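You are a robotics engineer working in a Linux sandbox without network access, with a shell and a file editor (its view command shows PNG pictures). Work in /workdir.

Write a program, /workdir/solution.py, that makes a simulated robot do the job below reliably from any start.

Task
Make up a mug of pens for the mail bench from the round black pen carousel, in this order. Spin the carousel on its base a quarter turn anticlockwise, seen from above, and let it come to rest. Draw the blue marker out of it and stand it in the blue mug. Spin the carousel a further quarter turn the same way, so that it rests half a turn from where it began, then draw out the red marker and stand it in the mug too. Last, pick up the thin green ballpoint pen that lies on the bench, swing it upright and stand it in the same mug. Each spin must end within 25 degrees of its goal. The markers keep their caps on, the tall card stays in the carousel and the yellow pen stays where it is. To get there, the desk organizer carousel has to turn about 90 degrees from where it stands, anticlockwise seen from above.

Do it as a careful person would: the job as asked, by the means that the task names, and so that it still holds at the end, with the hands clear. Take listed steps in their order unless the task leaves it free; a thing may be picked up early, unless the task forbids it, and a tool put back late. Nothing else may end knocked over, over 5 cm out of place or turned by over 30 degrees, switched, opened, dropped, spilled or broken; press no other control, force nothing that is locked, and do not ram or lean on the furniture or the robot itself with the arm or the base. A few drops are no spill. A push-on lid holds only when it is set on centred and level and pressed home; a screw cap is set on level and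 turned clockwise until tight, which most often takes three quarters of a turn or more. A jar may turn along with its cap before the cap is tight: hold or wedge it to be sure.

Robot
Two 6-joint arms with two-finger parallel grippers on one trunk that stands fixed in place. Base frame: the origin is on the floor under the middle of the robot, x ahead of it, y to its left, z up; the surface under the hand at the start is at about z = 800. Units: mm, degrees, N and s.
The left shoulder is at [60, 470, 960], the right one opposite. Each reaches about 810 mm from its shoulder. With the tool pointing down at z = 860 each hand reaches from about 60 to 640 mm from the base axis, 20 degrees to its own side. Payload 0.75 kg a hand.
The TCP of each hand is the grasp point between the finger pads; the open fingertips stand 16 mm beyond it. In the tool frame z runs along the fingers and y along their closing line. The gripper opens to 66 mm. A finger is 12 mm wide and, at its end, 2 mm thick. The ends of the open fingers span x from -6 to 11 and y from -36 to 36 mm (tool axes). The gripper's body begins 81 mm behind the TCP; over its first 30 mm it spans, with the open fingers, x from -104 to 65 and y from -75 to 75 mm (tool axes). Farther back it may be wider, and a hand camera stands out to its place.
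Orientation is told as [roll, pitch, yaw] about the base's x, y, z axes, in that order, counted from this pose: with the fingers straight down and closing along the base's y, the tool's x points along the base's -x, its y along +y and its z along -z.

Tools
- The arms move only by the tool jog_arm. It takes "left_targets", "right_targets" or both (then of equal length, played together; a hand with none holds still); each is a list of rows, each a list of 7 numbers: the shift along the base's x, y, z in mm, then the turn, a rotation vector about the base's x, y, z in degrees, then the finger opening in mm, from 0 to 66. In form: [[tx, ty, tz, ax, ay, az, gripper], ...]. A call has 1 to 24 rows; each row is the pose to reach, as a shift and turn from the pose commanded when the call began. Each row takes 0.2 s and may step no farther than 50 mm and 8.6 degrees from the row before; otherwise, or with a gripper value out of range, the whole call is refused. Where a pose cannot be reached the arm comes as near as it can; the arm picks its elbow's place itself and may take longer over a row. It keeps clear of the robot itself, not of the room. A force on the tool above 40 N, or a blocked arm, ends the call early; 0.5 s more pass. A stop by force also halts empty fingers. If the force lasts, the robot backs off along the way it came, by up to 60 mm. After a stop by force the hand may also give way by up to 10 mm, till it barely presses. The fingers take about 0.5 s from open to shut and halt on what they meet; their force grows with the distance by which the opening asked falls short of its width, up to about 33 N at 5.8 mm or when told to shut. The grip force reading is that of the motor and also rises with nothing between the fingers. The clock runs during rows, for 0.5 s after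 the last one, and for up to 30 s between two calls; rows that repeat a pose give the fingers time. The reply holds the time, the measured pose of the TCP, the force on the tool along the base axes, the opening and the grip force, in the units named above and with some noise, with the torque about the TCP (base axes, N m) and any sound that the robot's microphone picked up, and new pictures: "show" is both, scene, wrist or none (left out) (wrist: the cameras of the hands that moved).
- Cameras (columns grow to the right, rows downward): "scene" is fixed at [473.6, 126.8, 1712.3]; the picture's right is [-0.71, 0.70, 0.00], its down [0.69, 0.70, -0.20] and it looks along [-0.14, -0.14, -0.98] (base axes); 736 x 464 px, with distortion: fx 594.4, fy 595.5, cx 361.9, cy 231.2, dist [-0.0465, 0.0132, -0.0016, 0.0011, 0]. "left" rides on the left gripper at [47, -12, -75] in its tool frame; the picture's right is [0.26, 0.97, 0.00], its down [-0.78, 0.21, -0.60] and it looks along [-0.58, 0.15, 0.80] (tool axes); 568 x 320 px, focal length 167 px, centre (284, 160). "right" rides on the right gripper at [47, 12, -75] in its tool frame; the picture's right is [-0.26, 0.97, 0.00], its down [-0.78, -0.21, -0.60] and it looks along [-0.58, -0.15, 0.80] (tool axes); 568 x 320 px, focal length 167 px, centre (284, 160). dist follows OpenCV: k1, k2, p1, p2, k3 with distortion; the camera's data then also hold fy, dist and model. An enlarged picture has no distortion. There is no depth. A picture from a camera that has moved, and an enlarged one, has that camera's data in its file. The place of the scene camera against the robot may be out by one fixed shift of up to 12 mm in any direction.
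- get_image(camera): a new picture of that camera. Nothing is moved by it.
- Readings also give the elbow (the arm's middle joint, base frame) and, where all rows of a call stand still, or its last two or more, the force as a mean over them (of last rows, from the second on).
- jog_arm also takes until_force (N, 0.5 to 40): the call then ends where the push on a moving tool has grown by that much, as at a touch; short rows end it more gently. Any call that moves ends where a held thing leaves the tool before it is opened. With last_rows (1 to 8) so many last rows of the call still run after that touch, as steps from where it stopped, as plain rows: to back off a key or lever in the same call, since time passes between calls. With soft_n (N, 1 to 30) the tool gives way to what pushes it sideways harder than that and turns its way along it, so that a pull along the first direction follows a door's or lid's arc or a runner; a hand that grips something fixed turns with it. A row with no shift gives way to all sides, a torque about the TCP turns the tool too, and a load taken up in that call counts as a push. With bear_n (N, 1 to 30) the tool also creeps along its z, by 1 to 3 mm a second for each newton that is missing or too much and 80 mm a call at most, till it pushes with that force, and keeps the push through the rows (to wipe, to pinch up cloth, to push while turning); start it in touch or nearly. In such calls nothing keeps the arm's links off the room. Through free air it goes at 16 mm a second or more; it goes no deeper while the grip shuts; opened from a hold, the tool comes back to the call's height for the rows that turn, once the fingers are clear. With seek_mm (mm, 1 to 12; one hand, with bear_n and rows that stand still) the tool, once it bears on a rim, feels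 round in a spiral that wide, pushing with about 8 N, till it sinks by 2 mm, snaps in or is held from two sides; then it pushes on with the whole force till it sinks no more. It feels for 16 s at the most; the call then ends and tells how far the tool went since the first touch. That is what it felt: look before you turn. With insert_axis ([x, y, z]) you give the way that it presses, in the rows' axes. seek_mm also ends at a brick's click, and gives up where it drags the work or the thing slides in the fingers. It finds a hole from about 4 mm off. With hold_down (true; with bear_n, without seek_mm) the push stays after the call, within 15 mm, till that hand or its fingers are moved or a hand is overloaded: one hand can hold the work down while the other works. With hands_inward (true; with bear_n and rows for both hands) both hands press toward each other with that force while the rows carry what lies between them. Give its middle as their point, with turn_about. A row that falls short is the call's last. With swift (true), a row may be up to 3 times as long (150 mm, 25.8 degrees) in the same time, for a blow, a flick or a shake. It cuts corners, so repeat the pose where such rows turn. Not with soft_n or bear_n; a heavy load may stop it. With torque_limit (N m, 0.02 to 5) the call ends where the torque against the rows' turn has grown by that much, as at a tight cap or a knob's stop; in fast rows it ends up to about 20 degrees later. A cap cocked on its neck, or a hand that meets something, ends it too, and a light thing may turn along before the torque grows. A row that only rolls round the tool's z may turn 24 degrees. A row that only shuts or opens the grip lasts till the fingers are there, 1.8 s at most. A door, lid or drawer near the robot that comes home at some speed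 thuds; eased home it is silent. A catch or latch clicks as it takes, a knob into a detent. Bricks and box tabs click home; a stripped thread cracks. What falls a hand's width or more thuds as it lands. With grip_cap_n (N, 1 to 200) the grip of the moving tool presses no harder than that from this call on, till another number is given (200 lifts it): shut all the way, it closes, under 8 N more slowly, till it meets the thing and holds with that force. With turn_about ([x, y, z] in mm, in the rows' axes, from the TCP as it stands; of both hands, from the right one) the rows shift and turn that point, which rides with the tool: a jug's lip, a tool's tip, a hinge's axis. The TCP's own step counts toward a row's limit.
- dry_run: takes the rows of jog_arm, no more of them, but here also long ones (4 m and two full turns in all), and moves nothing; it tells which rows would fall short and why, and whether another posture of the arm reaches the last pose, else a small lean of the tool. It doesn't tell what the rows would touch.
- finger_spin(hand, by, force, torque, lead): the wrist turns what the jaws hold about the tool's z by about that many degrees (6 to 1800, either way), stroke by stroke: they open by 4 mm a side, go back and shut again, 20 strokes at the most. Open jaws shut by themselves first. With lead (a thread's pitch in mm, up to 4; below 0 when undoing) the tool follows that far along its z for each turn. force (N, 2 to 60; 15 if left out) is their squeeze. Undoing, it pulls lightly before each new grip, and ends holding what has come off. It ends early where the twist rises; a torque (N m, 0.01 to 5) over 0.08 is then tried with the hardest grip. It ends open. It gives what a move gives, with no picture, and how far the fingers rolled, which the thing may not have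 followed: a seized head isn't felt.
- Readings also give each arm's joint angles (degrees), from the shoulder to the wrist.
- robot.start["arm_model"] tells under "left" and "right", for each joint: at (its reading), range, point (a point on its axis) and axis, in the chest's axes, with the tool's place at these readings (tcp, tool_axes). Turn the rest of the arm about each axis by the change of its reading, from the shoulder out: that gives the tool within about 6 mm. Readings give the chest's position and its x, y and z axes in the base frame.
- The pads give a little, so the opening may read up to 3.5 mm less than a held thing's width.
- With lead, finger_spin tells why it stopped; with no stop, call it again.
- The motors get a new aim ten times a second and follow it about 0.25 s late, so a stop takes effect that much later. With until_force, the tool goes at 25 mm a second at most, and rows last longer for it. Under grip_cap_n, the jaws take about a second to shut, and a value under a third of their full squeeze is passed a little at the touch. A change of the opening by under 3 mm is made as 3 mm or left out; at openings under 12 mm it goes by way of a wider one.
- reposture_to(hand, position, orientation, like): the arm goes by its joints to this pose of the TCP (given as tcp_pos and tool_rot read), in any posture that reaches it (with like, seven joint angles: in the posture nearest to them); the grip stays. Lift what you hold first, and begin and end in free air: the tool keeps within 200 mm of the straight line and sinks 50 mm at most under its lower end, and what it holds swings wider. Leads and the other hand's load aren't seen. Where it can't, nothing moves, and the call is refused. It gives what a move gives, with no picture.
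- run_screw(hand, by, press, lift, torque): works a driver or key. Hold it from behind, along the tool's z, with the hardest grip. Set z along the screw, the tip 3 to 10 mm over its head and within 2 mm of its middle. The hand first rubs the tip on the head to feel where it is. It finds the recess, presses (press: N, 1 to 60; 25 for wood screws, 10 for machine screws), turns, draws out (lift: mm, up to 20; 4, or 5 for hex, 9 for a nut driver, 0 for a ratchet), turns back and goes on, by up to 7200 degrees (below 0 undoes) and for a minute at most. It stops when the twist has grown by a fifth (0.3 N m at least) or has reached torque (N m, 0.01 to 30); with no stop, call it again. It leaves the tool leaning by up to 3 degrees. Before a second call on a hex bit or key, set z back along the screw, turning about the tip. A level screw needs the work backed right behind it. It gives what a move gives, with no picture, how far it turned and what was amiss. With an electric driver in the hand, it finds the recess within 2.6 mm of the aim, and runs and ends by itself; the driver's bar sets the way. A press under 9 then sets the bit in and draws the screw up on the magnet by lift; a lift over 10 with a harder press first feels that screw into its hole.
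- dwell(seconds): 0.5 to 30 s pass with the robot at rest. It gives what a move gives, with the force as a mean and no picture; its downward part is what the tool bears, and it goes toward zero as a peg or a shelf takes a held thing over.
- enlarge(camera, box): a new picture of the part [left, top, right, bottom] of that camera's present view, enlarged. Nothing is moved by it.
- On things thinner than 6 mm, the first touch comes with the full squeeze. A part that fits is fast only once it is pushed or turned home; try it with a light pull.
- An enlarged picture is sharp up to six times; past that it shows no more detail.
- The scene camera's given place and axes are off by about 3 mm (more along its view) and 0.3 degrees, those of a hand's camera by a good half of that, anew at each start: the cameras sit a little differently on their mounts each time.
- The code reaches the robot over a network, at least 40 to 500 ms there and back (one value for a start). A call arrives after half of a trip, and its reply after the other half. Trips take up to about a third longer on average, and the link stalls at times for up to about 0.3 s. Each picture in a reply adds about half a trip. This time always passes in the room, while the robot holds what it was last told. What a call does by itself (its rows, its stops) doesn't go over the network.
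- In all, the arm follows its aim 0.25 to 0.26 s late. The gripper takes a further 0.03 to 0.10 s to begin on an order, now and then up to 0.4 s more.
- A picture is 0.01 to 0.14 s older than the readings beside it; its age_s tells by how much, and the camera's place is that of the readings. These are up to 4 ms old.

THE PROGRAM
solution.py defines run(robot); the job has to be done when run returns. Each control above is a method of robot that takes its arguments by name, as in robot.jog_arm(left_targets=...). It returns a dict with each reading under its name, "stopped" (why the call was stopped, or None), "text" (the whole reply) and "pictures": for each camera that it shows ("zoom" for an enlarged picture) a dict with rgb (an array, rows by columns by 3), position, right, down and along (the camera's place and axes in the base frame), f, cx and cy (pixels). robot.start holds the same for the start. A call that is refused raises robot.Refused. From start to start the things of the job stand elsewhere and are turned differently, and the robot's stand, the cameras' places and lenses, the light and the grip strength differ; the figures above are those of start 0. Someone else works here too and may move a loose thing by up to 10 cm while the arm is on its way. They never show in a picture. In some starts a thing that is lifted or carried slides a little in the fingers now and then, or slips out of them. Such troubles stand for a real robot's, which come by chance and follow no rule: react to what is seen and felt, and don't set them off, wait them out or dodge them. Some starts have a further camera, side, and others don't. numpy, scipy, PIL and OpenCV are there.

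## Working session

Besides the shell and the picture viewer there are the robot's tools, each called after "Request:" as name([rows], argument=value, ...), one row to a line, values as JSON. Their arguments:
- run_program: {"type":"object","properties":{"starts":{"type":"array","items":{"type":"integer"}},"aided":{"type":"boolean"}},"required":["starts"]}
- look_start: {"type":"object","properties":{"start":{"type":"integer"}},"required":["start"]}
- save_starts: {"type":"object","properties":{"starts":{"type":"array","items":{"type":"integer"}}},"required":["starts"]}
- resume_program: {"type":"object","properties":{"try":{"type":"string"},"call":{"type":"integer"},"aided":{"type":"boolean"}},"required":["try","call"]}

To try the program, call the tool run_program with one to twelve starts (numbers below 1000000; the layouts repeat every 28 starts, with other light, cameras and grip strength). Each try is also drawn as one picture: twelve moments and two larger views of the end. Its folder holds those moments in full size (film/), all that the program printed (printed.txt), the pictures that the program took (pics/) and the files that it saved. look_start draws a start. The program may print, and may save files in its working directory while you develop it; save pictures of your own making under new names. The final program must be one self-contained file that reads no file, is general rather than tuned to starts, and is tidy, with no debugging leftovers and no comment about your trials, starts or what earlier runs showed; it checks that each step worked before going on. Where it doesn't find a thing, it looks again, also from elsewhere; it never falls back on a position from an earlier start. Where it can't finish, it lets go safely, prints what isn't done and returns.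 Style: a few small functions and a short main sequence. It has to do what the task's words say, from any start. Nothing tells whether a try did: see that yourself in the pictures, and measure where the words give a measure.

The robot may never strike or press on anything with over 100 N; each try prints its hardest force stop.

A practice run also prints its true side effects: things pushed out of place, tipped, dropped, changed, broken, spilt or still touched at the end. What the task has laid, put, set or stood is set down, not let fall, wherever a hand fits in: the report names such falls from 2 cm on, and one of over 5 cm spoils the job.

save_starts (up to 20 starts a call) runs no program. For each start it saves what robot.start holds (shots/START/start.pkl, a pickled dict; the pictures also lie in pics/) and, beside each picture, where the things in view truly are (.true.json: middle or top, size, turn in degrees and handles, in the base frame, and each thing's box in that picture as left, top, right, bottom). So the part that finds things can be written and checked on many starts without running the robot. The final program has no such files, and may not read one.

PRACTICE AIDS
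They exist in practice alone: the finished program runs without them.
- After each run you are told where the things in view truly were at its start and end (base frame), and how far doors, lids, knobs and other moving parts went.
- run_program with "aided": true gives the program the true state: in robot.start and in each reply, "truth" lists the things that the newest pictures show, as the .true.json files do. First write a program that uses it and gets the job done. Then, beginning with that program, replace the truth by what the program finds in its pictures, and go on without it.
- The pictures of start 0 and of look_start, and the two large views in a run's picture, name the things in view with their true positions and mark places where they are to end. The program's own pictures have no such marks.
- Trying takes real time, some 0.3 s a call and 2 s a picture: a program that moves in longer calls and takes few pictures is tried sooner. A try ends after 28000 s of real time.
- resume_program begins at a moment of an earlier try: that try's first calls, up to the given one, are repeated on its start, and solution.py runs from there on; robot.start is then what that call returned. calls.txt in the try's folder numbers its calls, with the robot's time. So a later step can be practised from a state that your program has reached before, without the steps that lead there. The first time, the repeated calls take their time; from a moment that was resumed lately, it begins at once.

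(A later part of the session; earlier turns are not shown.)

```bash
cd /workdir && sed -n 1,470p solution.py
```

```text
"""Make up a mug of pens from the pen carousel.

The hands push the carousel round; the left one carries the pens while the right one lends its camera.
Things are found by fitting their outlines to the colours in the pictures.
Lengths are in mm and angles in degrees, in the robot's base frame.
"""
from collections import namedtuple

import cv2
import numpy as np
from scipy.spatial.transform import Rotation

RNG = np.random.default_rng(0)
UP = np.array([0.0, 0.0, 1.0])
BENCH = 800.0

# A shape is a stack of coloured bands, measured from its top. A band with a lid has a top face of its colour;
# one that is cut from a longer band lacks an edge at its start (0) or its end (1).
Band = namedtuple("Band", "colour start end radius lid cuts", defaults=[()])
Shape = namedtuple("Shape", "name length radius bands taper", defaults=[0])
BLUE = Shape("blue marker", 200, 8.5, (Band("blue", 0, 50, 9.5, True), Band("blue", 53, 130, 8.5, False)))
RED = Shape("red marker", 200, 8.5, (Band("red", 0, 50, 9.5, True), Band("red", 53, 130, 8.5, False)))
GREEN = Shape("green pen", 140, 5, (Band("green", 7.5, 132.5, 4.4, True),))  # either end may be the top
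MUG = Shape("mug", 95, 39, (Band("not wood", 0, 90, 39, True),), 0.03)  # as seen from above
MUG_WALL = Shape("mug", 95, 39, (Band("blue", 1, 91, 38.5, False),), 0.04)  # as seen from the side
BASE = Shape("carousel", 20, 165, (Band("not wood", 0, 3, 164, True),))
MUG_FLOOR, MUG_RIM, MUG_FLOOR_RADIUS, MUG_BORE = BENCH + 7, BENCH + MUG.length, 32.0, 35.0

# The carousel in its own frame, whose x axis runs from the card's cup to the fin between the markers' cups.
Cup = namedtuple("Cup", "x y rim")
PLATE, CUP_HALF = BENCH + 26, 40.0
CARD_CUP = Cup(-60, 0, BENCH + 254)
CUPS = {BLUE: Cup(45, 75, BENCH + 176), RED: Cup(45, -75, BENCH + 196)}
SEATS = {BLUE: (60, 90, PLATE), RED: (30, -90, PLATE)}

DOWN = np.diag([-1.0, 1.0, -1.0])
SHOULDERS = {"left": np.array([60.0, 470.0, 960.0]), "right": np.array([60.0, -470.0, 960.0])}
PARKED = {"left": ((260, 480, 1130), 0, 20), "right": ((260, -400, 1100), 10, 20)}  # place, azimuth, tilt
LOOKOUTS = (((230, -60, 1080), 60, 25), ((230, -200, 1080), 40, 25), ((230, 40, 1080), 45, 25))
OPEN, FINGERTIP = 66, 16  # the widest gap; how far the fingertips stand beyond the TCP
LEFT_HAND_LIMIT = 73  # the carousel angle up to which the left hand can follow the card's cup
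PEN_GRIP = 22  # how far from its end a lying pen is pinched
LIMB, WRIST, REACH = 303, 200, 570  # upper arm and forearm; wrist to TCP; shoulder to wrist at most


class Setback(Exception):
    """A step went wrong and may be tried again."""


# ---------------------------------------------------------------- geometry

def unit(v):
    return v / np.maximum(np.linalg.norm(v, axis=-1, keepdims=True), 1e-9)


def dot(a, b):
    return np.sum(a * b, axis=-1)


def level(azimuth):
    """Level unit vectors at these azimuths."""
    a = np.radians(azimuth)
    return np.stack([np.cos(a), np.sin(a), np.zeros_like(a)], -1)


def azimuth_of(v):
    return np.degrees(np.arctan2(v[..., 1], v[..., 0]))


def wrap(angle):
    return (angle + 180) % 360 - 180


def turn(angle):
    """Rotation matrices about the vertical."""
    return Rotation.from_rotvec(np.multiply.outer(angle, UP), degrees=True).as_matrix()


class Rod(namedtuple("Rod", "shape foot up")):
    """A round thing, or an array of guesses at one: the middle of its foot and its axis."""

    def point(self, below_top):
        return self.foot + (self.shape.length - below_top) * self.up

    def moved(self, axes, shift):
        return Rod(self.shape, self.foot @ axes.T + shift, self.up @ axes.T)

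    def end_for_end(self):
        """The same thing, with its top counted as its foot."""
        length = self.shape.length
        bands = [band._replace(start=length - band.end, end=length - band.start) for band in self.shape.bands]
        return Rod(self.shape._replace(bands=tuple(bands)), self.point(0), -self.up)


def evolve(score, guesses, rounds=30, keep=40):
    """The best parameters that differential evolution finds from these guesses, and their score."""
    scores = np.concatenate([score(batch) for batch in np.array_split(guesses, 1 + len(guesses) // 1000)])
    for _ in range(rounds):
        best = np.argsort(-scores)[:keep]
        guesses, scores = guesses[best], scores[best]
        a, b, c = RNG.integers(len(best), size=(3, 6 * keep))
        children = guesses[a] + RNG.uniform(0.1, 1.0, (len(a), 1)) * (guesses[b] - guesses[c])
        guesses, scores = np.r_[guesses, children], np.r_[scores, score(children)]
    return guesses[scores.argmax()], scores.max()


# ---------------------------------------------------------------- seeing

def colour_maps(rgb):
    """For each colour of interest, how surely each pixel has it (0 to 1)."""
    def ramp(value, low, high):
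        return np.clip((value - low) / (high - low), 0, 1)

    r, g, b = np.log(cv2.GaussianBlur(rgb.astype(np.float32), (0, 0), 0.7) + 6).transpose(2, 0, 1)
    cool = ramp(b - r, -0.55, -0.3)
    bright = ramp(g - float(np.percentile(g, 85)), -0.8, -0.4)
    blue = ramp(b - r, 0.0, 0.4) * ramp(b - g, 0.03, 0.18)
    red = ramp(r + b - 2 * g, 0.15, 0.55) * ramp(r - g, 0.3, 0.6)
    return {"blue": blue,
            "red": red,
            "green": ramp(g - r, -0.1, 0.2) * ramp(g - b, 0.05, 0.25),
            "not wood": np.maximum(cool, red),
            "black": cool * (1 - bright) * (1 - blue),
            "card": np.maximum(cool * bright, blue)}


class View:
    """An undistorted picture with its camera."""

    def __init__(self, picture):
        self.eye = np.array(picture["position"], float)
        self.axes = np.array([picture["right"], picture["down"], picture["along"]], float)
        self.focal, self.centre = picture["f"], np.array([picture["cx"], picture["cy"]])
        self.size = np.array(picture["rgb"].shape[1::-1])
        self.maps = colour_maps(picture["rgb"])

    def corrected(self, axes, shift):
        """Move the camera by a rigid motion."""
        self.eye, self.axes = axes @ self.eye + shift, self.axes @ axes.T
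        return self

    def pixels(self, points):
        seen = (points - self.eye) @ self.axes.T
        return self.centre + self.focal * seen[..., :2] / np.maximum(seen[..., 2:], 1.0)

    def colour_at(self, colour, pixels):
        grid = np.clip(pixels - 0.5, -9, 9999).astype(np.float32).reshape(len(pixels), -1, 2)
        values = cv2.remap(self.maps[colour], grid, None, cv2.INTER_LINEAR, None, cv2.BORDER_REPLICATE)
        return values.reshape(pixels.shape[:-1])


def outline(rods, band, eye):
    """For each rod, a closed line of points round what the eye sees of a band; and which of them lie on an edge."""
    to_eye = eye - rods.point(band.start)
    height = dot(to_eye, rods.up)[:, None]
    across = to_eye - height * rods.up + 1e-6
    edge = np.arccos(np.minimum(band.radius / np.linalg.norm(across, axis=1, keepdims=True), 1))
    arc, side = np.linspace(-1, 1, 11), np.linspace(0, 1, 12)[1:-1]
    upper = np.where(band.lid & (height > 0), -np.pi - (np.pi - edge) * arc, edge * arc)
    angle = np.hstack([upper, edge + 0 * side, -edge * arc, -edge + 0 * side])[..., None]
    share = np.r_[0 * arc, side, 1 + 0 * arc, 1 - side]
    below = band.start + (band.end - band.start) * share
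    front, up = unit(across)[:, None], rods.up[:, None]
    outward = np.cos(angle) * front + np.sin(angle) * np.cross(up, front)
    middles = rods.foot[:, None] + (rods.shape.length - below)[:, None] * up
    return middles + (band.radius - rods.shape.taper * below)[:, None] * outward, ~np.isin(share, band.cuts)


def likeness(view, rods):
    """How well each rod's outline parts its colours from what lies around them (1 at best)."""
    scale = view.focal / np.median(np.linalg.norm(rods.foot - view.eye, axis=1))
    total = length = 0
    for band in rods.shape.bands:
        points, on_edge = outline(rods, band, view.eye)
        line = view.pixels(points)
        step = np.roll(line, -1, 1) - np.roll(line, 1, 1)
        shown = np.all((line > 2) & (line < view.size - 2), -1)
        weight = np.minimum(np.linalg.norm(step, axis=-1), view.size[1] / 4) * on_edge
        inward = unit(step[..., ::-1] * [-1, 1])
        for offset in np.geomspace(1, max(0.5 * scale * min(band.radius, 25), 2), 3):
            contrast = (view.colour_at(band.colour, line + offset * inward)
                        - view.colour_at(band.colour, line - offset * inward))
            total, length = total + dot(contrast, weight * shown), length + weight.sum(1)
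    return total / length


def fit(views, guesses, trust=0.004):
    """The rod that fits the views best, within the spread of the guesses, and its likeness."""
    start = np.c_[guesses.foot, 100 * guesses.up]
    mean, firmness = start.mean(0), np.linalg.pinv(np.cov(start.T), 1e-8)

    def seen(p):
        return np.mean([likeness(view, Rod(guesses.shape, p[:, :3], unit(p[:, 3:]))) for view in views], 0)

    best, _ = evolve(lambda p: seen(p) - trust * dot((p - mean) @ firmness, p - mean), start)
    return Rod(guesses.shape, best[:3], unit(best[3:])), seen(best[None])[0]


def on_wood(shape):
    """The shape of a pen on the bench, where its pale parts show too."""
    tip = min(min(band.start, shape.length - band.end) for band in shape.bands)
    whole = Band("not wood", tip, shape.length - tip, shape.bands[-1].radius, True)
    return shape._replace(bands=(*shape.bands, whole))


def part_of(shape, start, end):
    """The part of a shape between two distances from its top."""
    bands = [band._replace(start=max(band.start, start), end=min(band.end, end),
                           cuts=tuple(np.flatnonzero([start > band.start, end < band.end]))) for band in shape.bands]
    return shape._replace(bands=tuple(band for band in bands if band.start < band.end))


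def slid_to_end(view, rod):
    """A lying rod, slid along its axis so that its first band starts where the view shows that colour to start."""
    band, along = rod.shape.bands[0], np.arange(-70.0, 90.0)
    across = np.outer(np.linspace(-1, 1, 7), band.radius * np.cross(UP, rod.up))
    coloured = view.colour_at(band.colour, view.pixels(rod.point(along[:, None, None]) + across)).max(1)
    start = along[np.cumsum(coloured - 0.5).argmin()] + 0.5
    return rod._replace(foot=rod.foot + (band.start - start) * rod.up)


def guesses_near(rod, shift, tilt, count=3000):
    """Guesses that shift a rod's top and tilt its axis by about this much."""
    up = unit(rod.up + np.radians(tilt) * RNG.normal(size=(count, 3)))
    return Rod(rod.shape, rod.point(0) + shift * RNG.normal(size=(count, 3)) - rod.shape.length * up, up)


def guesses_about(rod, shift, sight=np.zeros(3), count=3000):
    """Guesses that slide and turn a rod on the bench, and move it along a line of sight."""
    up = turn(RNG.normal(0, 4, count)) @ rod.up
    middle = rod.point(rod.shape.length / 2) + RNG.normal(0, shift, (count, 3)) * (1, 1, 0)
    return Rod(rod.shape, middle + RNG.normal(size=(count, 1)) * sight - rod.shape.length / 2 * up, up)


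def guesses_standing(shape, low, high, count=4000):
    """Guesses at an upright thing anywhere on a patch of the bench."""
    return Rod(shape, RNG.uniform([*low, BENCH], [*high, BENCH], (count, 3)), np.tile(UP, (count, 1)))


def guesses_lying(shape, view, low, high):
    """Guesses at a pen lying anywhere on a patch of the bench, along which the view shows its colour."""
    height = BENCH + shape.radius
    up = level(RNG.uniform(0, 360, (16, 30000)))
    foot = RNG.uniform([*low, height], [*high, height], up.shape) - shape.length / 2 * up
    rods = Rod(shape, foot, up)
    hits = sum(view.colour_at(shape.bands[0].colour, view.pixels(rods.point(s))) for s in (10, 40, 70, 95, 120))
    best = np.argsort(-hits.ravel())[:4000]
    return Rod(on_wood(shape), foot.reshape(-1, 3)[best], up.reshape(-1, 3)[best])


def guesses_leaning(shape, floor, rim, radius, count=6000):
    """Guesses at a pen that stands in a cup, upright or leaning."""
    low, high = radius * np.sqrt(RNG.uniform(size=(2, count, 1))) * level(RNG.uniform(0, 360, (2, count)))
    return Rod(shape, floor + low, unit(high - low + (rim - floor[2]) * UP))


def carousel_angle(view, markers, pivot, angles):
    """The angle, out of these, that best fits the carousel's card, its cups and the caps of the markers in it."""
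    axes = turn(angles)

    def share(colour, points):
        return view.colour_at(colour, view.pixels(np.array(points) @ axes.transpose(0, 2, 1) + pivot)).mean(1)

    def card(ys):
        return [(-22 + 0.16 * z, y, CARD_CUP.rim + z) for z in range(10, 115, 8) for y in ys]

    rims = [(cup.x + 34 * u, cup.y + 34 * v, cup.rim - z) for cup in (CARD_CUP, *CUPS.values())
            for u in (-1, 0, 1) for v in (-1, 0, 1) if u or v for z in (4, 20)]
    score = share("black", rims) + share("card", card((-31, -15, 0, 15, 31))) - 0.5 * share("card", card((-42, 42)))
    for shape in markers:
        x, y, z = SEATS[shape]
        cap = [(x + u, y + v, z + shape.length - w) for u in (-6, 0, 6) for v in (-6, 0, 6) for w in (2, 10, 20)]
        score = score + share(shape.bands[0].colour, cap)
    return angles[score.argmax()]


# ---------------------------------------------------------------- the robot

def tool_axes(azimuth, tilt):
    """The tool's axes when its fingers are tilted from straight down toward an azimuth."""
    return Rotation.from_euler("ZY", [azimuth, -tilt], degrees=True).as_matrix() @ DOWN


def pose_at(place, azimuth, tilt):
    return np.array(place, float), tool_axes(azimuth, tilt)


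class Hand:
    """One arm. Moves start from the measured pose, so that the sag of the joints does not add up."""

    def __init__(self, robot, readings, side):
        self.robot, self.readings, self.side, self.gap = robot, readings, side, OPEN

    def pose(self):
        axes = Rotation.from_euler("xyz", self.readings[self.side + "_tool_rot"], degrees=True).as_matrix() @ DOWN
        return np.array(self.readings[self.side + "_tcp_pos"], float), axes

    def is_at(self, place):
        return np.linalg.norm(self.pose()[0] - place) < 20

    def holds(self, shape):
        return self.gap == 0 and shape.radius < self.readings[self.side + "_finger_gap"] < 3 * shape.radius

    def swing(self, place, axes, shares):
        """The rotations at these shares of the way to a pose, the way round that the wrist can go; and the angle."""
        ahead = azimuth_of(np.array([self.pose()[0], place]) - SHOULDERS[self.side])
        first, last = ends = Rotation.from_matrix([self.pose()[1] @ DOWN, axes @ DOWN]).as_euler("ZXY", degrees=True)
        ends[:, 0] = wrap(ends[:, 0] - ahead) + ahead
        turns = Rotation.from_euler("ZXY", first + np.outer(shares, last - first), degrees=True)
        return turns, np.abs(last - first).sum()

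    def jog(self, rows, **options):
        rows = [[float(value) for value in (*row, self.gap)] for row in rows]
        self.readings.update(self.robot.jog_arm(**{self.side + "_targets": rows}, show="none", **options))
        if self.readings["stopped"]:
            raise Setback(self.readings["stopped"])

    def move(self, place, axes, step=40):
        """Go along a straight line, by at most step a row."""
        shift = place - self.pose()[0]
        count = int(np.ceil(max(np.linalg.norm(shift) / step, self.swing(place, axes, 0)[1] / 8, 1)))
        shares = np.linspace(0, 1, count + 1)
        turns, _ = self.swing(place, axes, shares)
        for i in range(0, count, 23):
            rows = np.c_[np.outer(shares - shares[i], shift), (turns * turns[i].inv()).as_rotvec(degrees=True)]
            rows = rows[i + 1:i + 24]
            self.jog([*rows, rows[-1]])

    def settle(self, place, axes, step=40, within=2.5):
        """Move, and make up for what the soft joints fall short."""
        for _ in range(4):
            self.move(place, axes, step)
            reached, reached_axes = self.pose()
            miss = max(np.linalg.norm(reached - place), 100 * Rotation.from_matrix(reached_axes @ axes.T).magnitude())
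            if miss < within:
                return
        if miss > within + 15:
            raise Setback(f"the {self.side} hand cannot get to {np.round(place)}")

    def shift(self, by, step=40):
        place, axes = self.pose()
        self.move(place + by, axes, step)

    def touch(self, way):
        """Creep this way until the hand, or what it holds, bears lightly on something."""
        self.jog(np.zeros((24, 6)), bear_n=3, insert_axis=[float(value) for value in way])

    def set_gap(self, gap):
        if gap != self.gap:
            self.gap = gap
            self.jog(np.zeros((5, 6)))

    def stand_at(self, place, azimuth, tilt):
        if not self.is_at(place):
            self.settle(*pose_at(place, azimuth, tilt), within=20)

    def park(self):
        self.stand_at(*PARKED[self.side])


class Camera:
    """A camera that stands fixed, or rides on a hand."""

    def __init__(self, robot, name, hand=None):
        self.robot, self.name, self.hand, self.fixed = robot, name, hand, hand is None
        self.mount = hand.pose if hand else lambda: (np.zeros(3), np.eye(3))
        place, axes = self.mount()
        self.lens = View(robot.start["pictures"][name]).corrected(axes.T, -place @ axes)

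    def look(self, rods=(), margin=40):
        """A new view: of these rods and a margin round them, or else of everything."""
        low, high = np.zeros(2), self.lens.size
        if rods:
            place, axes = self.mount()
            points = [rod.point(s) + (margin + rod.shape.radius) * way
                      for rod in rods for s in (0, rod.shape.length) for way in (*np.eye(3), *-np.eye(3))]
            pixels = self.lens.pixels((np.array(points) - place) @ axes)
            low, high = np.clip(pixels.min(0), 0, high - 60), np.clip(pixels.max(0), 60, high)
        box = [int(value) for value in (*low, *high)]
        return View(self.robot.enlarge(camera=self.name, box=box)["pictures"]["zoom"])


class Job:
    """The robot, and what it knows of the bench."""

    def __init__(self, robot):
        readings = dict(robot.start)
        self.setbacks = (Setback, robot.Refused)
        self.left, self.right = Hand(robot, readings, "left"), Hand(robot, readings, "right")
        self.left_eye, self.right_eye = Camera(robot, "left", self.left), Camera(robot, "right", self.right)
        self.fixed_eyes = [Camera(robot, name) for name in ("scene", "side") if name in robot.start["pictures"]]
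        self.pivot = self.angle = self.first_angle = self.carousel_eye = self.mug = None
        self.mug_seen = {}    # by a hand's post: where the mug's mouth appeared from there
        self.taken = {}       # by name: the shapes of the pens taken so far, with the gripped end as top
        self.stood = set()    # the names of those that were let go in the mug
        self.in_mug = {}      # by name: the rod as last seen there
        self.held = None      # the rod in the left hand, in the tool's frame
        self.taken_at = None  # the pose in which it was gripped


# ---------------------------------------------------------------- planning

def hand_points(gap):
    """Points on the fingers, the gripper's body and what stands out from it, in the tool's frame."""
    fingers = [(x, side * (gap / 2 + y), FINGERTIP - back) for back in range(0, 81, 10) for side in (-1, 1)
               for y in (0, min(42, 2 + 0.6 * back)) for x in (-6 - 0.12 * back, 11 + 0.1 * back)]
    wide = max(55, gap / 2 + 42)
    boxes = [((-30, -wide, -125), (35, wide, -72)), ((-104, -22, -130), (-55, 22, -81)),
             ((30, -25, -105), (65, 25, -72)), ((-32, -32, -230), (32, 32, -130))]
    grid = np.stack(np.meshgrid((0, 0.5, 1), (0, 0.25, 0.5, 0.75, 1), (0, 0.5, 1)), -1).reshape(-1, 3)
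    return np.vstack([fingers] + [low + grid * np.subtract(high, low) for low, high in boxes])


def distance_to_box(points, middle, half):
    beyond = np.abs(points - middle) - half
    return np.linalg.norm(np.maximum(beyond, 0), axis=-1) + np.minimum(beyond.max(-1), 0)


def distance_to_drum(points, middle, radius, top):
    return np.maximum(np.linalg.norm((points - middle)[..., :2], axis=-1) - radius, points[..., 2] - top)


def distance_to_rod(points, rod):
    along = np.clip(dot(points - rod.foot, rod.up), rod.shape.radius, rod.shape.length - rod.shape.radius)
    return np.linalg.norm(points - rod.foot - along[..., None] * rod.up, axis=-1) - rod.shape.radius


def distances(job, points):
    """For each thing on the bench, how far these points are from it."""
    local = (points - job.pivot) @ turn(job.angle)
    for cup in (CARD_CUP, *CUPS.values()):
        half = np.array([CUP_HALF, CUP_HALF, cup.rim - BENCH])
        yield distance_to_box(local, (cup.x, cup.y, BENCH), half - 10) - 10  # with rounded corners
    slopes = local @ np.array([[0.55, 0.95], [0, 0], [0.84, 0.31]]) - (890, 384)
    yield np.maximum(distance_to_box(local, (65, 0, BENCH), (70, 27, 246)), slopes.max(-1))  # the fin
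    yield distance_to_box(local, (-13, 0, BENCH), (11, 35, 372))  # the card
    yield distance_to_drum(points, job.pivot, BASE.radius, PLATE)
    yield distance_to_drum(points, job.mug.foot, MUG.radius, MUG_RIM)
    yield distance_to_drum(points, job.mug.foot, MUG.radius + 30, MUG_RIM - 15).clip(0) + 5  # wherever its handle is
    for rod in job.in_mug.values():
        yield distance_to_rod(points, rod)


def lack(value, wanted):
    return np.maximum(wanted - value, 0) ** 2


def strain(place, axes):
    """The cost of left-hand poses that stretch the arm out, or straighten, overbend or wind up its wrist."""
    to_wrist = place - WRIST * axes[..., 2] - SHOULDERS["left"]
    reach, way = np.linalg.norm(to_wrist, axis=-1, keepdims=True), unit(to_wrist)
    elbow = to_wrist / 2 + np.sqrt(np.maximum(LIMB ** 2 - reach ** 2 / 4, 0)) * unit(UP - way[..., 2:] * way)
    bend = np.degrees(np.arccos(np.clip(dot(unit(to_wrist - elbow), axes[..., 2]), -1, 1)))
    wound = np.abs(wrap(azimuth_of(axes[..., 1]) - 90 - azimuth_of(way)))
    return lack(REACH, reach[..., 0]) + lack(bend, 22) + lack(110, bend) + lack(150, wound)


def hand_cost(job, place, axes, gap, shifts):
    """The cost of left-hand poses, each taken with all these shifts: strain, and nearness to things."""
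    places = [place + shift for shift in shifts]
    points = np.hstack([at[:, None] + hand_points(gap) @ axes.transpose(0, 2, 1) for at in places])
    return (sum(lack(distance.min(1), 22) for distance in distances(job, points))
            + np.max([strain(at, axes) for at in places], 0))


def plan_route(job, place, axes):
    """The pose by way of which the left hand, and what it holds, gets to this pose with most room and least strain."""
    start = job.left.pose()[0]
    low, high = sorted((start[2], place[2]))
    vias = RNG.uniform((200, 0, low, 0), (480, 480, max(high, 1180), 1), (150, 4))  # place, share of the turn
```

```bash
cd /workdir && sed -n 471,940p solution.py
```

```text
    shares = np.linspace(0, 1, 8)[1:, None, None] ** 1.5
    path = np.concatenate([end + shares * (vias - end) for end in (np.r_[start, 0], np.r_[place, 1])]).reshape(-1, 4)
    turns = job.left.swing(place, axes, path[:, 3])[0].as_matrix() @ DOWN
    carried = [job.held.point(s) for s in np.linspace(0, job.held.shape.length, 9)] if job.held else []
    points = path[:, None, :3] + np.vstack([hand_points(job.left.gap)[::3], *carried]) @ turns.transpose(0, 2, 1)
    cost = sum(lack(distance.min(1), 50) for distance in (*distances(job, points), points[..., 2] - BENCH))
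    cost = (cost + 4 * strain(path[:, :3], turns)).reshape(-1, len(vias)).sum(0)
    best = vias[np.argmin(cost + sum(np.linalg.norm(vias[:, :3] - end, axis=1) for end in (start, place)))]
    return best[:3], job.left.swing(place, axes, best[3])[0].as_matrix()[0] @ DOWN


def pose_holding(held, rod, facing):
    """The tool's pose that makes the held rod coincide with this one, the fingers coming in along facing."""
    def frame(up, towards):
        front = unit(towards - dot(towards, up)[..., None] * up)
        return np.stack([front, np.cross(up, front), up + 0 * front], -1)

    axes = frame(rod.up, facing) @ frame(held.up, UP).swapaxes(-1, -2)
    return rod.foot - (axes @ held.foot[..., None])[..., 0], axes


def grip_on(shape, angle, below_top, beyond_tcp=0.0):
    """A rod in the tool's frame, pinched below its top, with this angle between the fingers and its lower part."""
    up = -np.stack([np.sin(np.radians(angle)), 0 * angle, np.cos(np.radians(angle))], -1)
    return Rod(shape, np.multiply.outer(beyond_tcp, UP) - (shape.length - below_top) * up, up)


def plan_draw(job, rod, rim):
    """The grip and the fingers' way in for drawing a marker out of a cup."""
    azimuth, angle = np.stack(np.meshgrid(np.arange(-110.0, 31, 5), np.arange(50.0, 76, 5))).reshape(2, -1)
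    below_top = np.clip(rod.point(0)[2] - rim - 24, 6, 20)
    place, axes = pose_holding(grip_on(rod.shape, angle, below_top), rod, level(azimuth))
    cost = hand_cost(job, place, axes, 46, (0, -70 * axes[..., 2], (rim + 35 - PLATE) * UP))
    best = np.argmin(cost + 0.5 * (angle - 60) ** 2)
    return grip_on(rod.shape, angle[best], below_top), level(azimuth[best])


def plan_pick(job, rod):
    """The pen with the end to grip as its top, the grip, and how far askew the fingers close in to spare the wrist.

    That end is the freer one, or by choice a marker's cap.
    """
    angle = np.arange(56.0, 90, 3)
    beyond_tcp = (FINGERTIP + 1 - rod.shape.radius) / np.sin(np.radians(angle))
    plans = []
    for end, extra in ((rod, 0), (rod.end_for_end(), 300 * (rod.shape in CUPS))):
        for skew in (0, -8, 8, -16, 16):
            place, axes = pose_holding(grip_on(end.shape, angle, PEN_GRIP, beyond_tcp).moved(turn(skew), 0), end, -UP)
            back = -70 * axes[..., 2]
            cost = hand_cost(job, place, axes, 36, (0, back, back + 60 * UP)) + 0.5 * (angle - 65) ** 2 + skew ** 2
            best = cost.argmin()
            plans.append((cost[best] + extra, end, grip_on(end.shape, angle[best], PEN_GRIP, beyond_tcp[best]), skew))
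    return min(plans, key=lambda plan: plan[0])[1:]


def way_into_mug(mug, rod):
    """The stations of a rod's foot: over the mug's mouth, inside it, over its spot, and just short of the floor."""
    entry = (rod.foot + mug.foot) / 2 * (1, 1, 0) + MUG_RIM * UP
    return entry + 28 * UP, entry - 12 * UP, rod.foot + 55 * UP, rod.foot + 15 * UP


def plan_stand(job):
    """Where the held rod is to stand in the mug, and the fingers' way in.

    A marker slides to a steep lean once it is let go, so it is set down leaning away from the hand and the carousel.
    """
    shape, mug = job.held.shape, job.mug

    def unpack(p):
        foot = mug.foot * (1, 1, 0) + np.c_[p[:, :2], np.full(len(p), MUG_FLOOR + 5)]
        return Rod(shape, foot, unit(np.c_[p[:, 2:4], np.full(len(p), 100)])), level(p[:, 4])

    def score(p):
        rods, facing = unpack(p)
        over, *stations = way_into_mug(mug, rods)
        cost = hand_cost(job, *pose_holding(job.held, rods, facing), 32, (0, over - rods.foot)) + 0.02 * p[:, 4] ** 2
        line = rods.up[:, None] * np.linspace(0, shape.length, 21)[:, None]
        for other in job.in_mug.values():
            gaps = [distance_to_rod(foot[:, None] + line, other).min(1) for foot in stations]
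            cost += 4 * lack(np.min(gaps, 0) - shape.radius, 9)
        for height, bore in ((0, MUG_FLOOR_RADIUS), (MUG.length - 10, MUG_BORE)):
            off_middle = (rods.foot + rods.up * height / rods.up[:, 2:] - mug.foot)[:, :2]
            cost += 4 * lack(bore - shape.radius - np.linalg.norm(off_middle, axis=1), 9)
        if shape is not GREEN:
            lean = rods.up * (1, 1, 0)
            cost += 0.3 * lack(100 * dot(lean, facing), 28) + 0.1 * lack(30, abs(wrap(azimuth_of(lean) - p[:, 4])))
            cost += lack(distance_to_drum(mug.foot + 85 * unit(lean), job.pivot, 150, PLATE), 35)
        return -cost

    guesses = RNG.uniform((-22, -22, -40, -40, -80), (22, 22, 40, 40, 40), (600, 5))  # foot, lean in %, azimuth
    rods, facing = unpack(evolve(score, guesses, rounds=14, keep=25)[0][None])
    return Rod(shape, rods.foot[0], rods.up[0]), facing[0]


# ---------------------------------------------------------------- finding things

def eyes(job):
    """The fixed cameras, then the right hand's from several places."""
    yield from job.fixed_eyes
    for lookout in LOOKOUTS:
        job.right.stand_at(*lookout)
        yield job.right_eye


def find(job, name, guesses_for, needed):
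    """Search the bench with one camera after another. Returns the thing and the camera that shows it."""
    for eye in eyes(job):
        view = eye.look()
        rough, _ = fit([view], guesses_for(eye, view))
        view = eye.look([rough])
        # A hand's camera is poorly aimed, so the distance that the bench gives for a thing is open to doubt.
        rod, score = fit([view], guesses_about(rough, 8, (0 if eye.fixed else 0.1) * (rough.foot - view.eye)))
        if score > needed:
            return rod._replace(foot=np.r_[rod.foot[:2], rough.foot[2]]), eye
    raise Setback(f"the {name} is not to be seen")


def view_of_carousel(job):
    """A view of the carousel, and the markers that have not been taken out of it."""
    view = job.carousel_eye.look([Rod(BASE._replace(length=330), job.pivot + BENCH * UP, UP)], margin=10)
    return view, [shape for shape in CUPS if shape.name not in job.taken]


def pivot_in(job, view):
    """Where a view shows the carousel's middle. Its cups can mimic its base, so a move needs clear signs."""
    (near, near_score), (far, far_score) = (
        fit([view], guesses_standing(BASE, job.pivot[:2] - reach, job.pivot[:2] + reach, 2000)) for reach in (15, 120))
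    return (far if far_score > near_score + 0.08 else near).foot * (1, 1, 0)


def find_carousel(job):
    """Find its middle and its angle. Emptied, it looks much the same half a turn on, so a known angle is followed."""
    if job.carousel_eye and job.carousel_eye.fixed:
        job.pivot = pivot_in(job, view_of_carousel(job)[0])
    else:
        base, job.carousel_eye = find(job, BASE.name, lambda *_: guesses_standing(BASE, (380, -250), (720, 200)), 0.18)
        job.pivot = base.foot * (1, 1, 0)
    if job.angle is None:
        job.angle = job.first_angle = carousel_angle(*view_of_carousel(job), job.pivot, np.arange(-90.0, 270.0))
    else:
        job.angle = carousel_angle(*view_of_carousel(job), job.pivot, job.angle + np.arange(-55.0, 56.0))


def watch_carousel(job):
    """With a hand at the carousel: check that it stands about where it stood, and follow its angle."""
    if job.carousel_eye.fixed:
        view, markers = view_of_carousel(job)
        before, job.pivot = job.pivot, pivot_in(job, view)
        if np.linalg.norm(job.pivot - before) > 25:
            raise Setback("the carousel is not where it was")
        job.angle = carousel_angle(view, markers, job.pivot, job.angle + np.arange(-35.0, 36.0))


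def find_in_cup(job, shape):
    """A marker in its cup, or None."""
    find_carousel(job)
    cup, axes = CUPS[shape], turn(job.angle)
    seated = Rod(shape, job.pivot + axes @ SEATS[shape], UP)
    guesses = guesses_leaning(part_of(shape, 0, 50), job.pivot + axes @ (cup.x, cup.y, PLATE), cup.rim, 30)
    for eye in job.fixed_eyes:
        rod, score = fit([eye.look([seated], margin=60)], guesses)
        if score > 0.3:
            return seated if np.linalg.norm(rod.point(0) - seated.point(0)) < 20 else rod._replace(shape=shape)
    return None if shape.name in job.taken else seated


def find_on_bench(job, shape):
    rod, _ = find(job, shape.name, lambda _, view: guesses_lying(shape, view, (200, -200), (620, 480)), 0.4)
    return rod._replace(shape=shape)


def find_mug(job):
    """Find the mug; what stands in it goes along. Returns the camera that shows it."""
    def guesses(eye, _):
        return guesses_standing(MUG if eye.fixed else MUG_WALL, (230, -50), (640, 520))

    mug, eye = find(job, MUG.name, guesses, 0.45)
    job.in_mug = {name: rod.moved(np.eye(3), mug.foot - job.mug.foot) for name, rod in job.in_mug.items()}
    job.mug, job.mug_seen = mug._replace(shape=MUG_WALL), {}
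    return eye


def view_of_mug(job, post, rod):
    """A view of the mug and a rod from one of the hands' posts, aligned by how the mug appears."""
    mug, (x, y, _) = job.mug, job.mug.foot
    eye, place, aside, tilt = {"front": (job.right_eye, (130, min(y - 130, 180), 970), 10, 55),
                               "right": (job.right_eye, (job.pivot[0] - 280, y - 260, 1030), 10, 40),
                               "left": (job.left_eye, (x - 110, y + 190, 1100), -10, 20)}[post]
    eye.hand.set_gap(OPEN)
    eye.hand.stand_at(place, azimuth_of(mug.foot - place) + aside, tilt)
    view = eye.look([mug, rod], margin=30)
    seen, score = fit([view], guesses_near(mug, 25, 3))
    if score < 0.45 or np.linalg.norm(seen.point(0) - job.mug_seen.setdefault(post, seen.point(0))) > 25:
        raise Setback("the mug is not where it was")
    rays = [unit(one.point(0) - view.eye) for one in (mug, seen)]
    axes = Rotation.align_vectors([rays[0], UP], [rays[1], seen.up], [100, 1])[0].as_matrix()
    return view.corrected(axes, mug.point(0) - axes @ seen.point(0))


def views_of_mug(job, rod):
    """Views from both of the right hand's posts, which together give depth."""
    return [view_of_mug(job, post, rod) for post in ("front", "right")]


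def survey_mug(job):
    """Find the mug, and see which of the pens that have been let go stand in it, and how."""
    eye = find_mug(job)
    room = Rod(MUG._replace(length=190, radius=60), job.mug.foot, UP)
    views = ([eye.look([room])] if eye.fixed else []) + views_of_mug(job, room)
    floor = job.mug.foot * (1, 1, 0) + MUG_FLOOR * UP
    for shape in job.taken.values():
        if not (job.held and job.held.shape == shape):
            above_rim = part_of(shape, 0, shape.length - MUG.length)
            guesses = guesses_leaning(above_rim, floor, MUG_RIM, MUG_BORE - shape.radius)
            rod, score = fit(views, guesses)
            if score < 0.3 and shape.name in job.stood and not job.held:  # the pens may hide each other
                fits = [fit([view], guesses) for view in (*views, view_of_mug(job, "left", room))]
                rod, score = max(fits, key=lambda one: one[1])
                job.left.park()
            if score > 0.3:
                job.in_mug[shape.name] = rod._replace(shape=shape)


def aim(job, rod, doubt):
    """A rod on the bench or in a cup as the left hand's camera sees it, which leaves out the errors of the arm."""
    view = job.left_eye.look([rod])
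    if rod.up[2] < 0.5:
        seen, score = fit([view], guesses_about(rod._replace(shape=part_of(on_wood(rod.shape), 0, 70)), doubt))
        seen = slid_to_end(view, seen)
    else:
        hidden = (CUPS[rod.shape].rim + 6 - PLATE) / rod.up[2]
        above_rim = part_of(rod.shape, 0, max(rod.shape.length - hidden, 12))
        seen, score = fit([view], guesses_near(rod._replace(shape=above_rim), doubt, 2))
    if score < 0.35:
        raise Setback(f"the {rod.shape.name} is not where it was")
    return seen._replace(shape=rod.shape)


def sight_held_rod(job, shift, tilt):
    """Measure the held rod against the mug. Returns its foot; job.held then includes the errors of the arm."""
    place, axes = job.left.pose()
    expected = job.held.moved(axes, place)
    clear_of_fingers = part_of(expected.shape, PEN_GRIP + 10, expected.shape.length)
    guesses = guesses_near(expected._replace(shape=clear_of_fingers), shift, tilt, 8000)
    seen, score = fit(views_of_mug(job, expected), guesses)
    if score < 0.35 or not job.left.holds(seen.shape):
        raise Setback(f"the {seen.shape.name} is not to be seen over the mug")
    job.held = seen._replace(shape=expected.shape).moved(axes.T, -place @ axes)
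    return seen.foot


# ---------------------------------------------------------------- spinning the carousel

def push_pose(job, hand, angle):
    """The pose in which a hand's shut fingertips touch the back of the card's cup at this carousel angle.

    Where the cup is far away the hand lies flatter.
    """
    tip = job.pivot + turn(angle) @ (CARD_CUP.x - 4, CUP_HALF + 2, CARD_CUP.rim - 36)
    azimuth = 0.38 * angle - 62 if hand is job.left else 0.3 * angle + 10
    for tilt in range(45, 80, 2):
        axes = tool_axes(azimuth, tilt)
        if np.linalg.norm(tip - (WRIST + FINGERTIP) * axes[:, 2] - SHOULDERS[hand.side]) < REACH - 5:
            break
    return tip - FINGERTIP * axes[:, 2], axes


def push_round(job, hand, goal):
    """Push the carousel slowly round to the goal, seeing on the way how much is left, and draw the hand out."""
    pushed = job.angle
    place, axes = push_pose(job, hand, pushed)
    place += 45 * level(pushed + 65)
    hand.set_gap(0)
    hand.settle(place - 70 * unit(axes[:, 2] * (1, 1, 0)), axes, within=8)
    watch_carousel(job)
    try:
        hand.settle(place, axes, step=15, within=8)
        hand.move(*push_pose(job, hand, pushed), step=5)
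        for _ in range(5):
            watch_carousel(job)
            to_go = goal - max(job.angle, pushed - 28)  # the arm's errors explain no greater lag behind the hand
            if to_go < 6:
                break
            ahead = to_go - 20 if to_go > 30 else to_go
            strokes = int(ahead / 15) + 1
            for _ in range(strokes):
                pushed, job.angle = pushed + ahead / strokes, job.angle + ahead / strokes
                hand.move(*push_pose(job, hand, pushed), step=5)
    finally:
        hand.shift(-90 * unit(hand.pose()[1][:, 2] * (1, 1, 0)) + 20 * UP, step=15)


def spin(job, turned, slack=11):
    """True if the carousel rests this far round from where it began; else a try at getting it there.

    The back of the card's cup faces the left hand at first, and the right hand later on.
    """
    find_carousel(job)
    goal = job.first_angle + turned
    if job.angle > goal + 22:
        raise Setback("the carousel has turned too far")
    if job.angle > goal - slack:
        print(f"The carousel rests {job.angle - job.first_angle:.0f} degrees round from where it began.")
        return True
    if job.angle < 45:
        push_round(job, job.left, min(goal, LEFT_HAND_LIMIT))
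    else:
        push_round(job, job.right, goal)
    return False


# ---------------------------------------------------------------- moving the pens

def travel(job, place, axes, within=10):
    """Take the left hand a long way, with the right hand out of its path."""
    job.right.park()
    job.left.move(*plan_route(job, place, axes), step=30 if job.held else 40)
    job.left.settle(place, axes, step=25, within=within)


def withdraw(job):
    """Lift the left hand clear, with what it still holds, and park both hands."""
    hand = job.left
    if job.held and not hand.holds(job.held.shape):
        job.held = None
    if not hand.is_at(PARKED["left"][0]):
        place, axes = hand.pose()
        rod = job.held and job.held.moved(axes, place)
        rise = 1035 - rod.foot[2] if rod and rod.up[2] > 0.7 else min(1090 - place[2], 110)
        hand.shift(max(rise, 0) * UP, step=20)
        if job.mug:
            travel(job, *pose_at(*PARKED["left"]), within=20)
    hand.park()
    job.right.park()
    job.right.set_gap(OPEN)


def close_in(job, rod, held, facing):
    """Bring the open fingers near a rod, aiming anew on the way. Returns the pose for the grip."""
    place, axes = pose_holding(held, rod, facing)
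    travel(job, place - 70 * axes[:, 2], axes)
    for _ in range(4):
        before, rod = rod, aim(job, rod, 18)
        place, axes = pose_holding(held, rod, facing)
        if np.linalg.norm(rod.point(0) - before.point(0)) < 20:
            break
        job.left.settle(place - 70 * axes[:, 2], axes, step=20, within=5)
    job.left.settle(place - 24 * axes[:, 2] + 3 * UP, axes, step=15)
    return pose_holding(held, aim(job, rod, 5), facing)


def grasp(job, held):
    job.left.set_gap(0)
    if not job.left.holds(held.shape):
        let_go(job, held.shape)
        raise Setback(f"the fingers missed the {held.shape.name}")
    job.held, job.taken_at, job.taken[held.shape.name] = held, job.left.pose(), held.shape


def let_go(job, shape):
    job.held = None
    job.left.set_gap(2 * shape.radius + 14)
    job.left.shift(45 * UP - 25 * job.left.pose()[1][:, 2], step=12)


def draw_marker(job, rod):
    """Pinch a marker's cap and lift the marker straight out of its cup."""
    rim = CUPS[rod.shape].rim
    held, facing = plan_draw(job, rod, rim)
    job.left.set_gap(46)
    job.left.settle(*close_in(job, rod, held, facing), step=8)
    grasp(job, held)
    place, axes = job.left.pose()
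    job.left.settle(place + (rim + 35 - PLATE) * UP, axes, step=15, within=8)


def pick_pen(job, rod):
    """Pinch a pen that lies on the bench near one end, and lift it."""
    rod, held, skew = plan_pick(job, rod)
    job.left.set_gap(36)
    place, axes = close_in(job, rod, held.moved(turn(skew), 0), -UP)
    job.left.settle(place + 11 * UP, axes, step=8)
    job.left.touch(-UP)
    grasp(job, held)
    job.left.shift(80 * UP, step=10)


def stand_in_mug(job):
    """Carry the held rod over the mug, line its foot up by sight, lower it to the floor and let go."""
    goal, facing = plan_stand(job)
    over, *stations = way_into_mug(job.mug, goal)

    def pose_for(foot):
        return pose_holding(job.held, goal._replace(foot=foot), facing)

    travel(job, *pose_for(over + 90 * UP))
    sight_held_rod(job, 16, 9)
    for near_enough in (6, 8, 10, 12):
        job.left.settle(*pose_for(over), step=12)
        if np.linalg.norm((sight_held_rod(job, 7, 3) - over)[:2]) < near_enough:
            break
    else:
        raise Setback(f"the {goal.shape.name} does not line up with the mug")
    for foot in stations:
        job.left.settle(*pose_for(foot), step=8, within=3)
    job.left.touch(-UP)
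    view_of_mug(job, "right", goal)  # it is still round the rod
    job.stood.add(goal.shape.name)
    let_go(job, goal.shape)


def transfer(job, shape):
    """True if the pen stands in the mug; else a try at getting it there from wherever it is now."""
    survey_mug(job)
    if shape.name in job.in_mug:
        print(f"The {shape.name} stands in the mug.")
        return True
    if not job.held:
        job.right.park()
        marker = shape in CUPS and find_in_cup(job, shape)
        if marker:
            draw_marker(job, marker)
        else:
            pick_pen(job, find_on_bench(job, shape))
    stand_in_mug(job)
    return False


def put_back(job):
    """True if the left hand is empty; else a try at setting its pen down where it was taken from."""
    if not job.held:
        return True
    place, axes = job.taken_at
    travel(job, place + (205 if place[2] > MUG_RIM else 80) * UP, axes, within=3)
    job.left.settle(place + 15 * UP, axes, step=10)
    job.left.touch(-UP)
    let_go(job, job.held.shape)
    return False


# ---------------------------------------------------------------- the job

STEPS = (("spin the carousel a quarter turn", spin, 90),
         ("stand the blue marker in the mug", transfer, BLUE),
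         ("spin the carousel on to half a turn", spin, 180),
         ("stand the red marker in the mug", transfer, RED),
         ("stand the green pen in the mug", transfer, GREEN),
         ("see that the carousel still rests at half a turn", spin, 180, 21))


def insist(job, what, step, *goal):
    """Repeat a step, each time from parked hands, until it sees its goal reached. True if it does."""
    for _ in range(7):
        try:
            withdraw(job)
            if step(job, *goal):
                return True
        except job.setbacks as setback:
            print(f"Setback while trying to {what}: {setback}")
    return False


def run(robot):
    job = Job(robot)
    for done, step in enumerate(STEPS):
        if not insist(job, *step):
            insist(job, "let go safely", put_back)
            print("Not done:", "; ".join(what for what, *_ in STEPS[done:]))
            return
    print("The job is done.")
```

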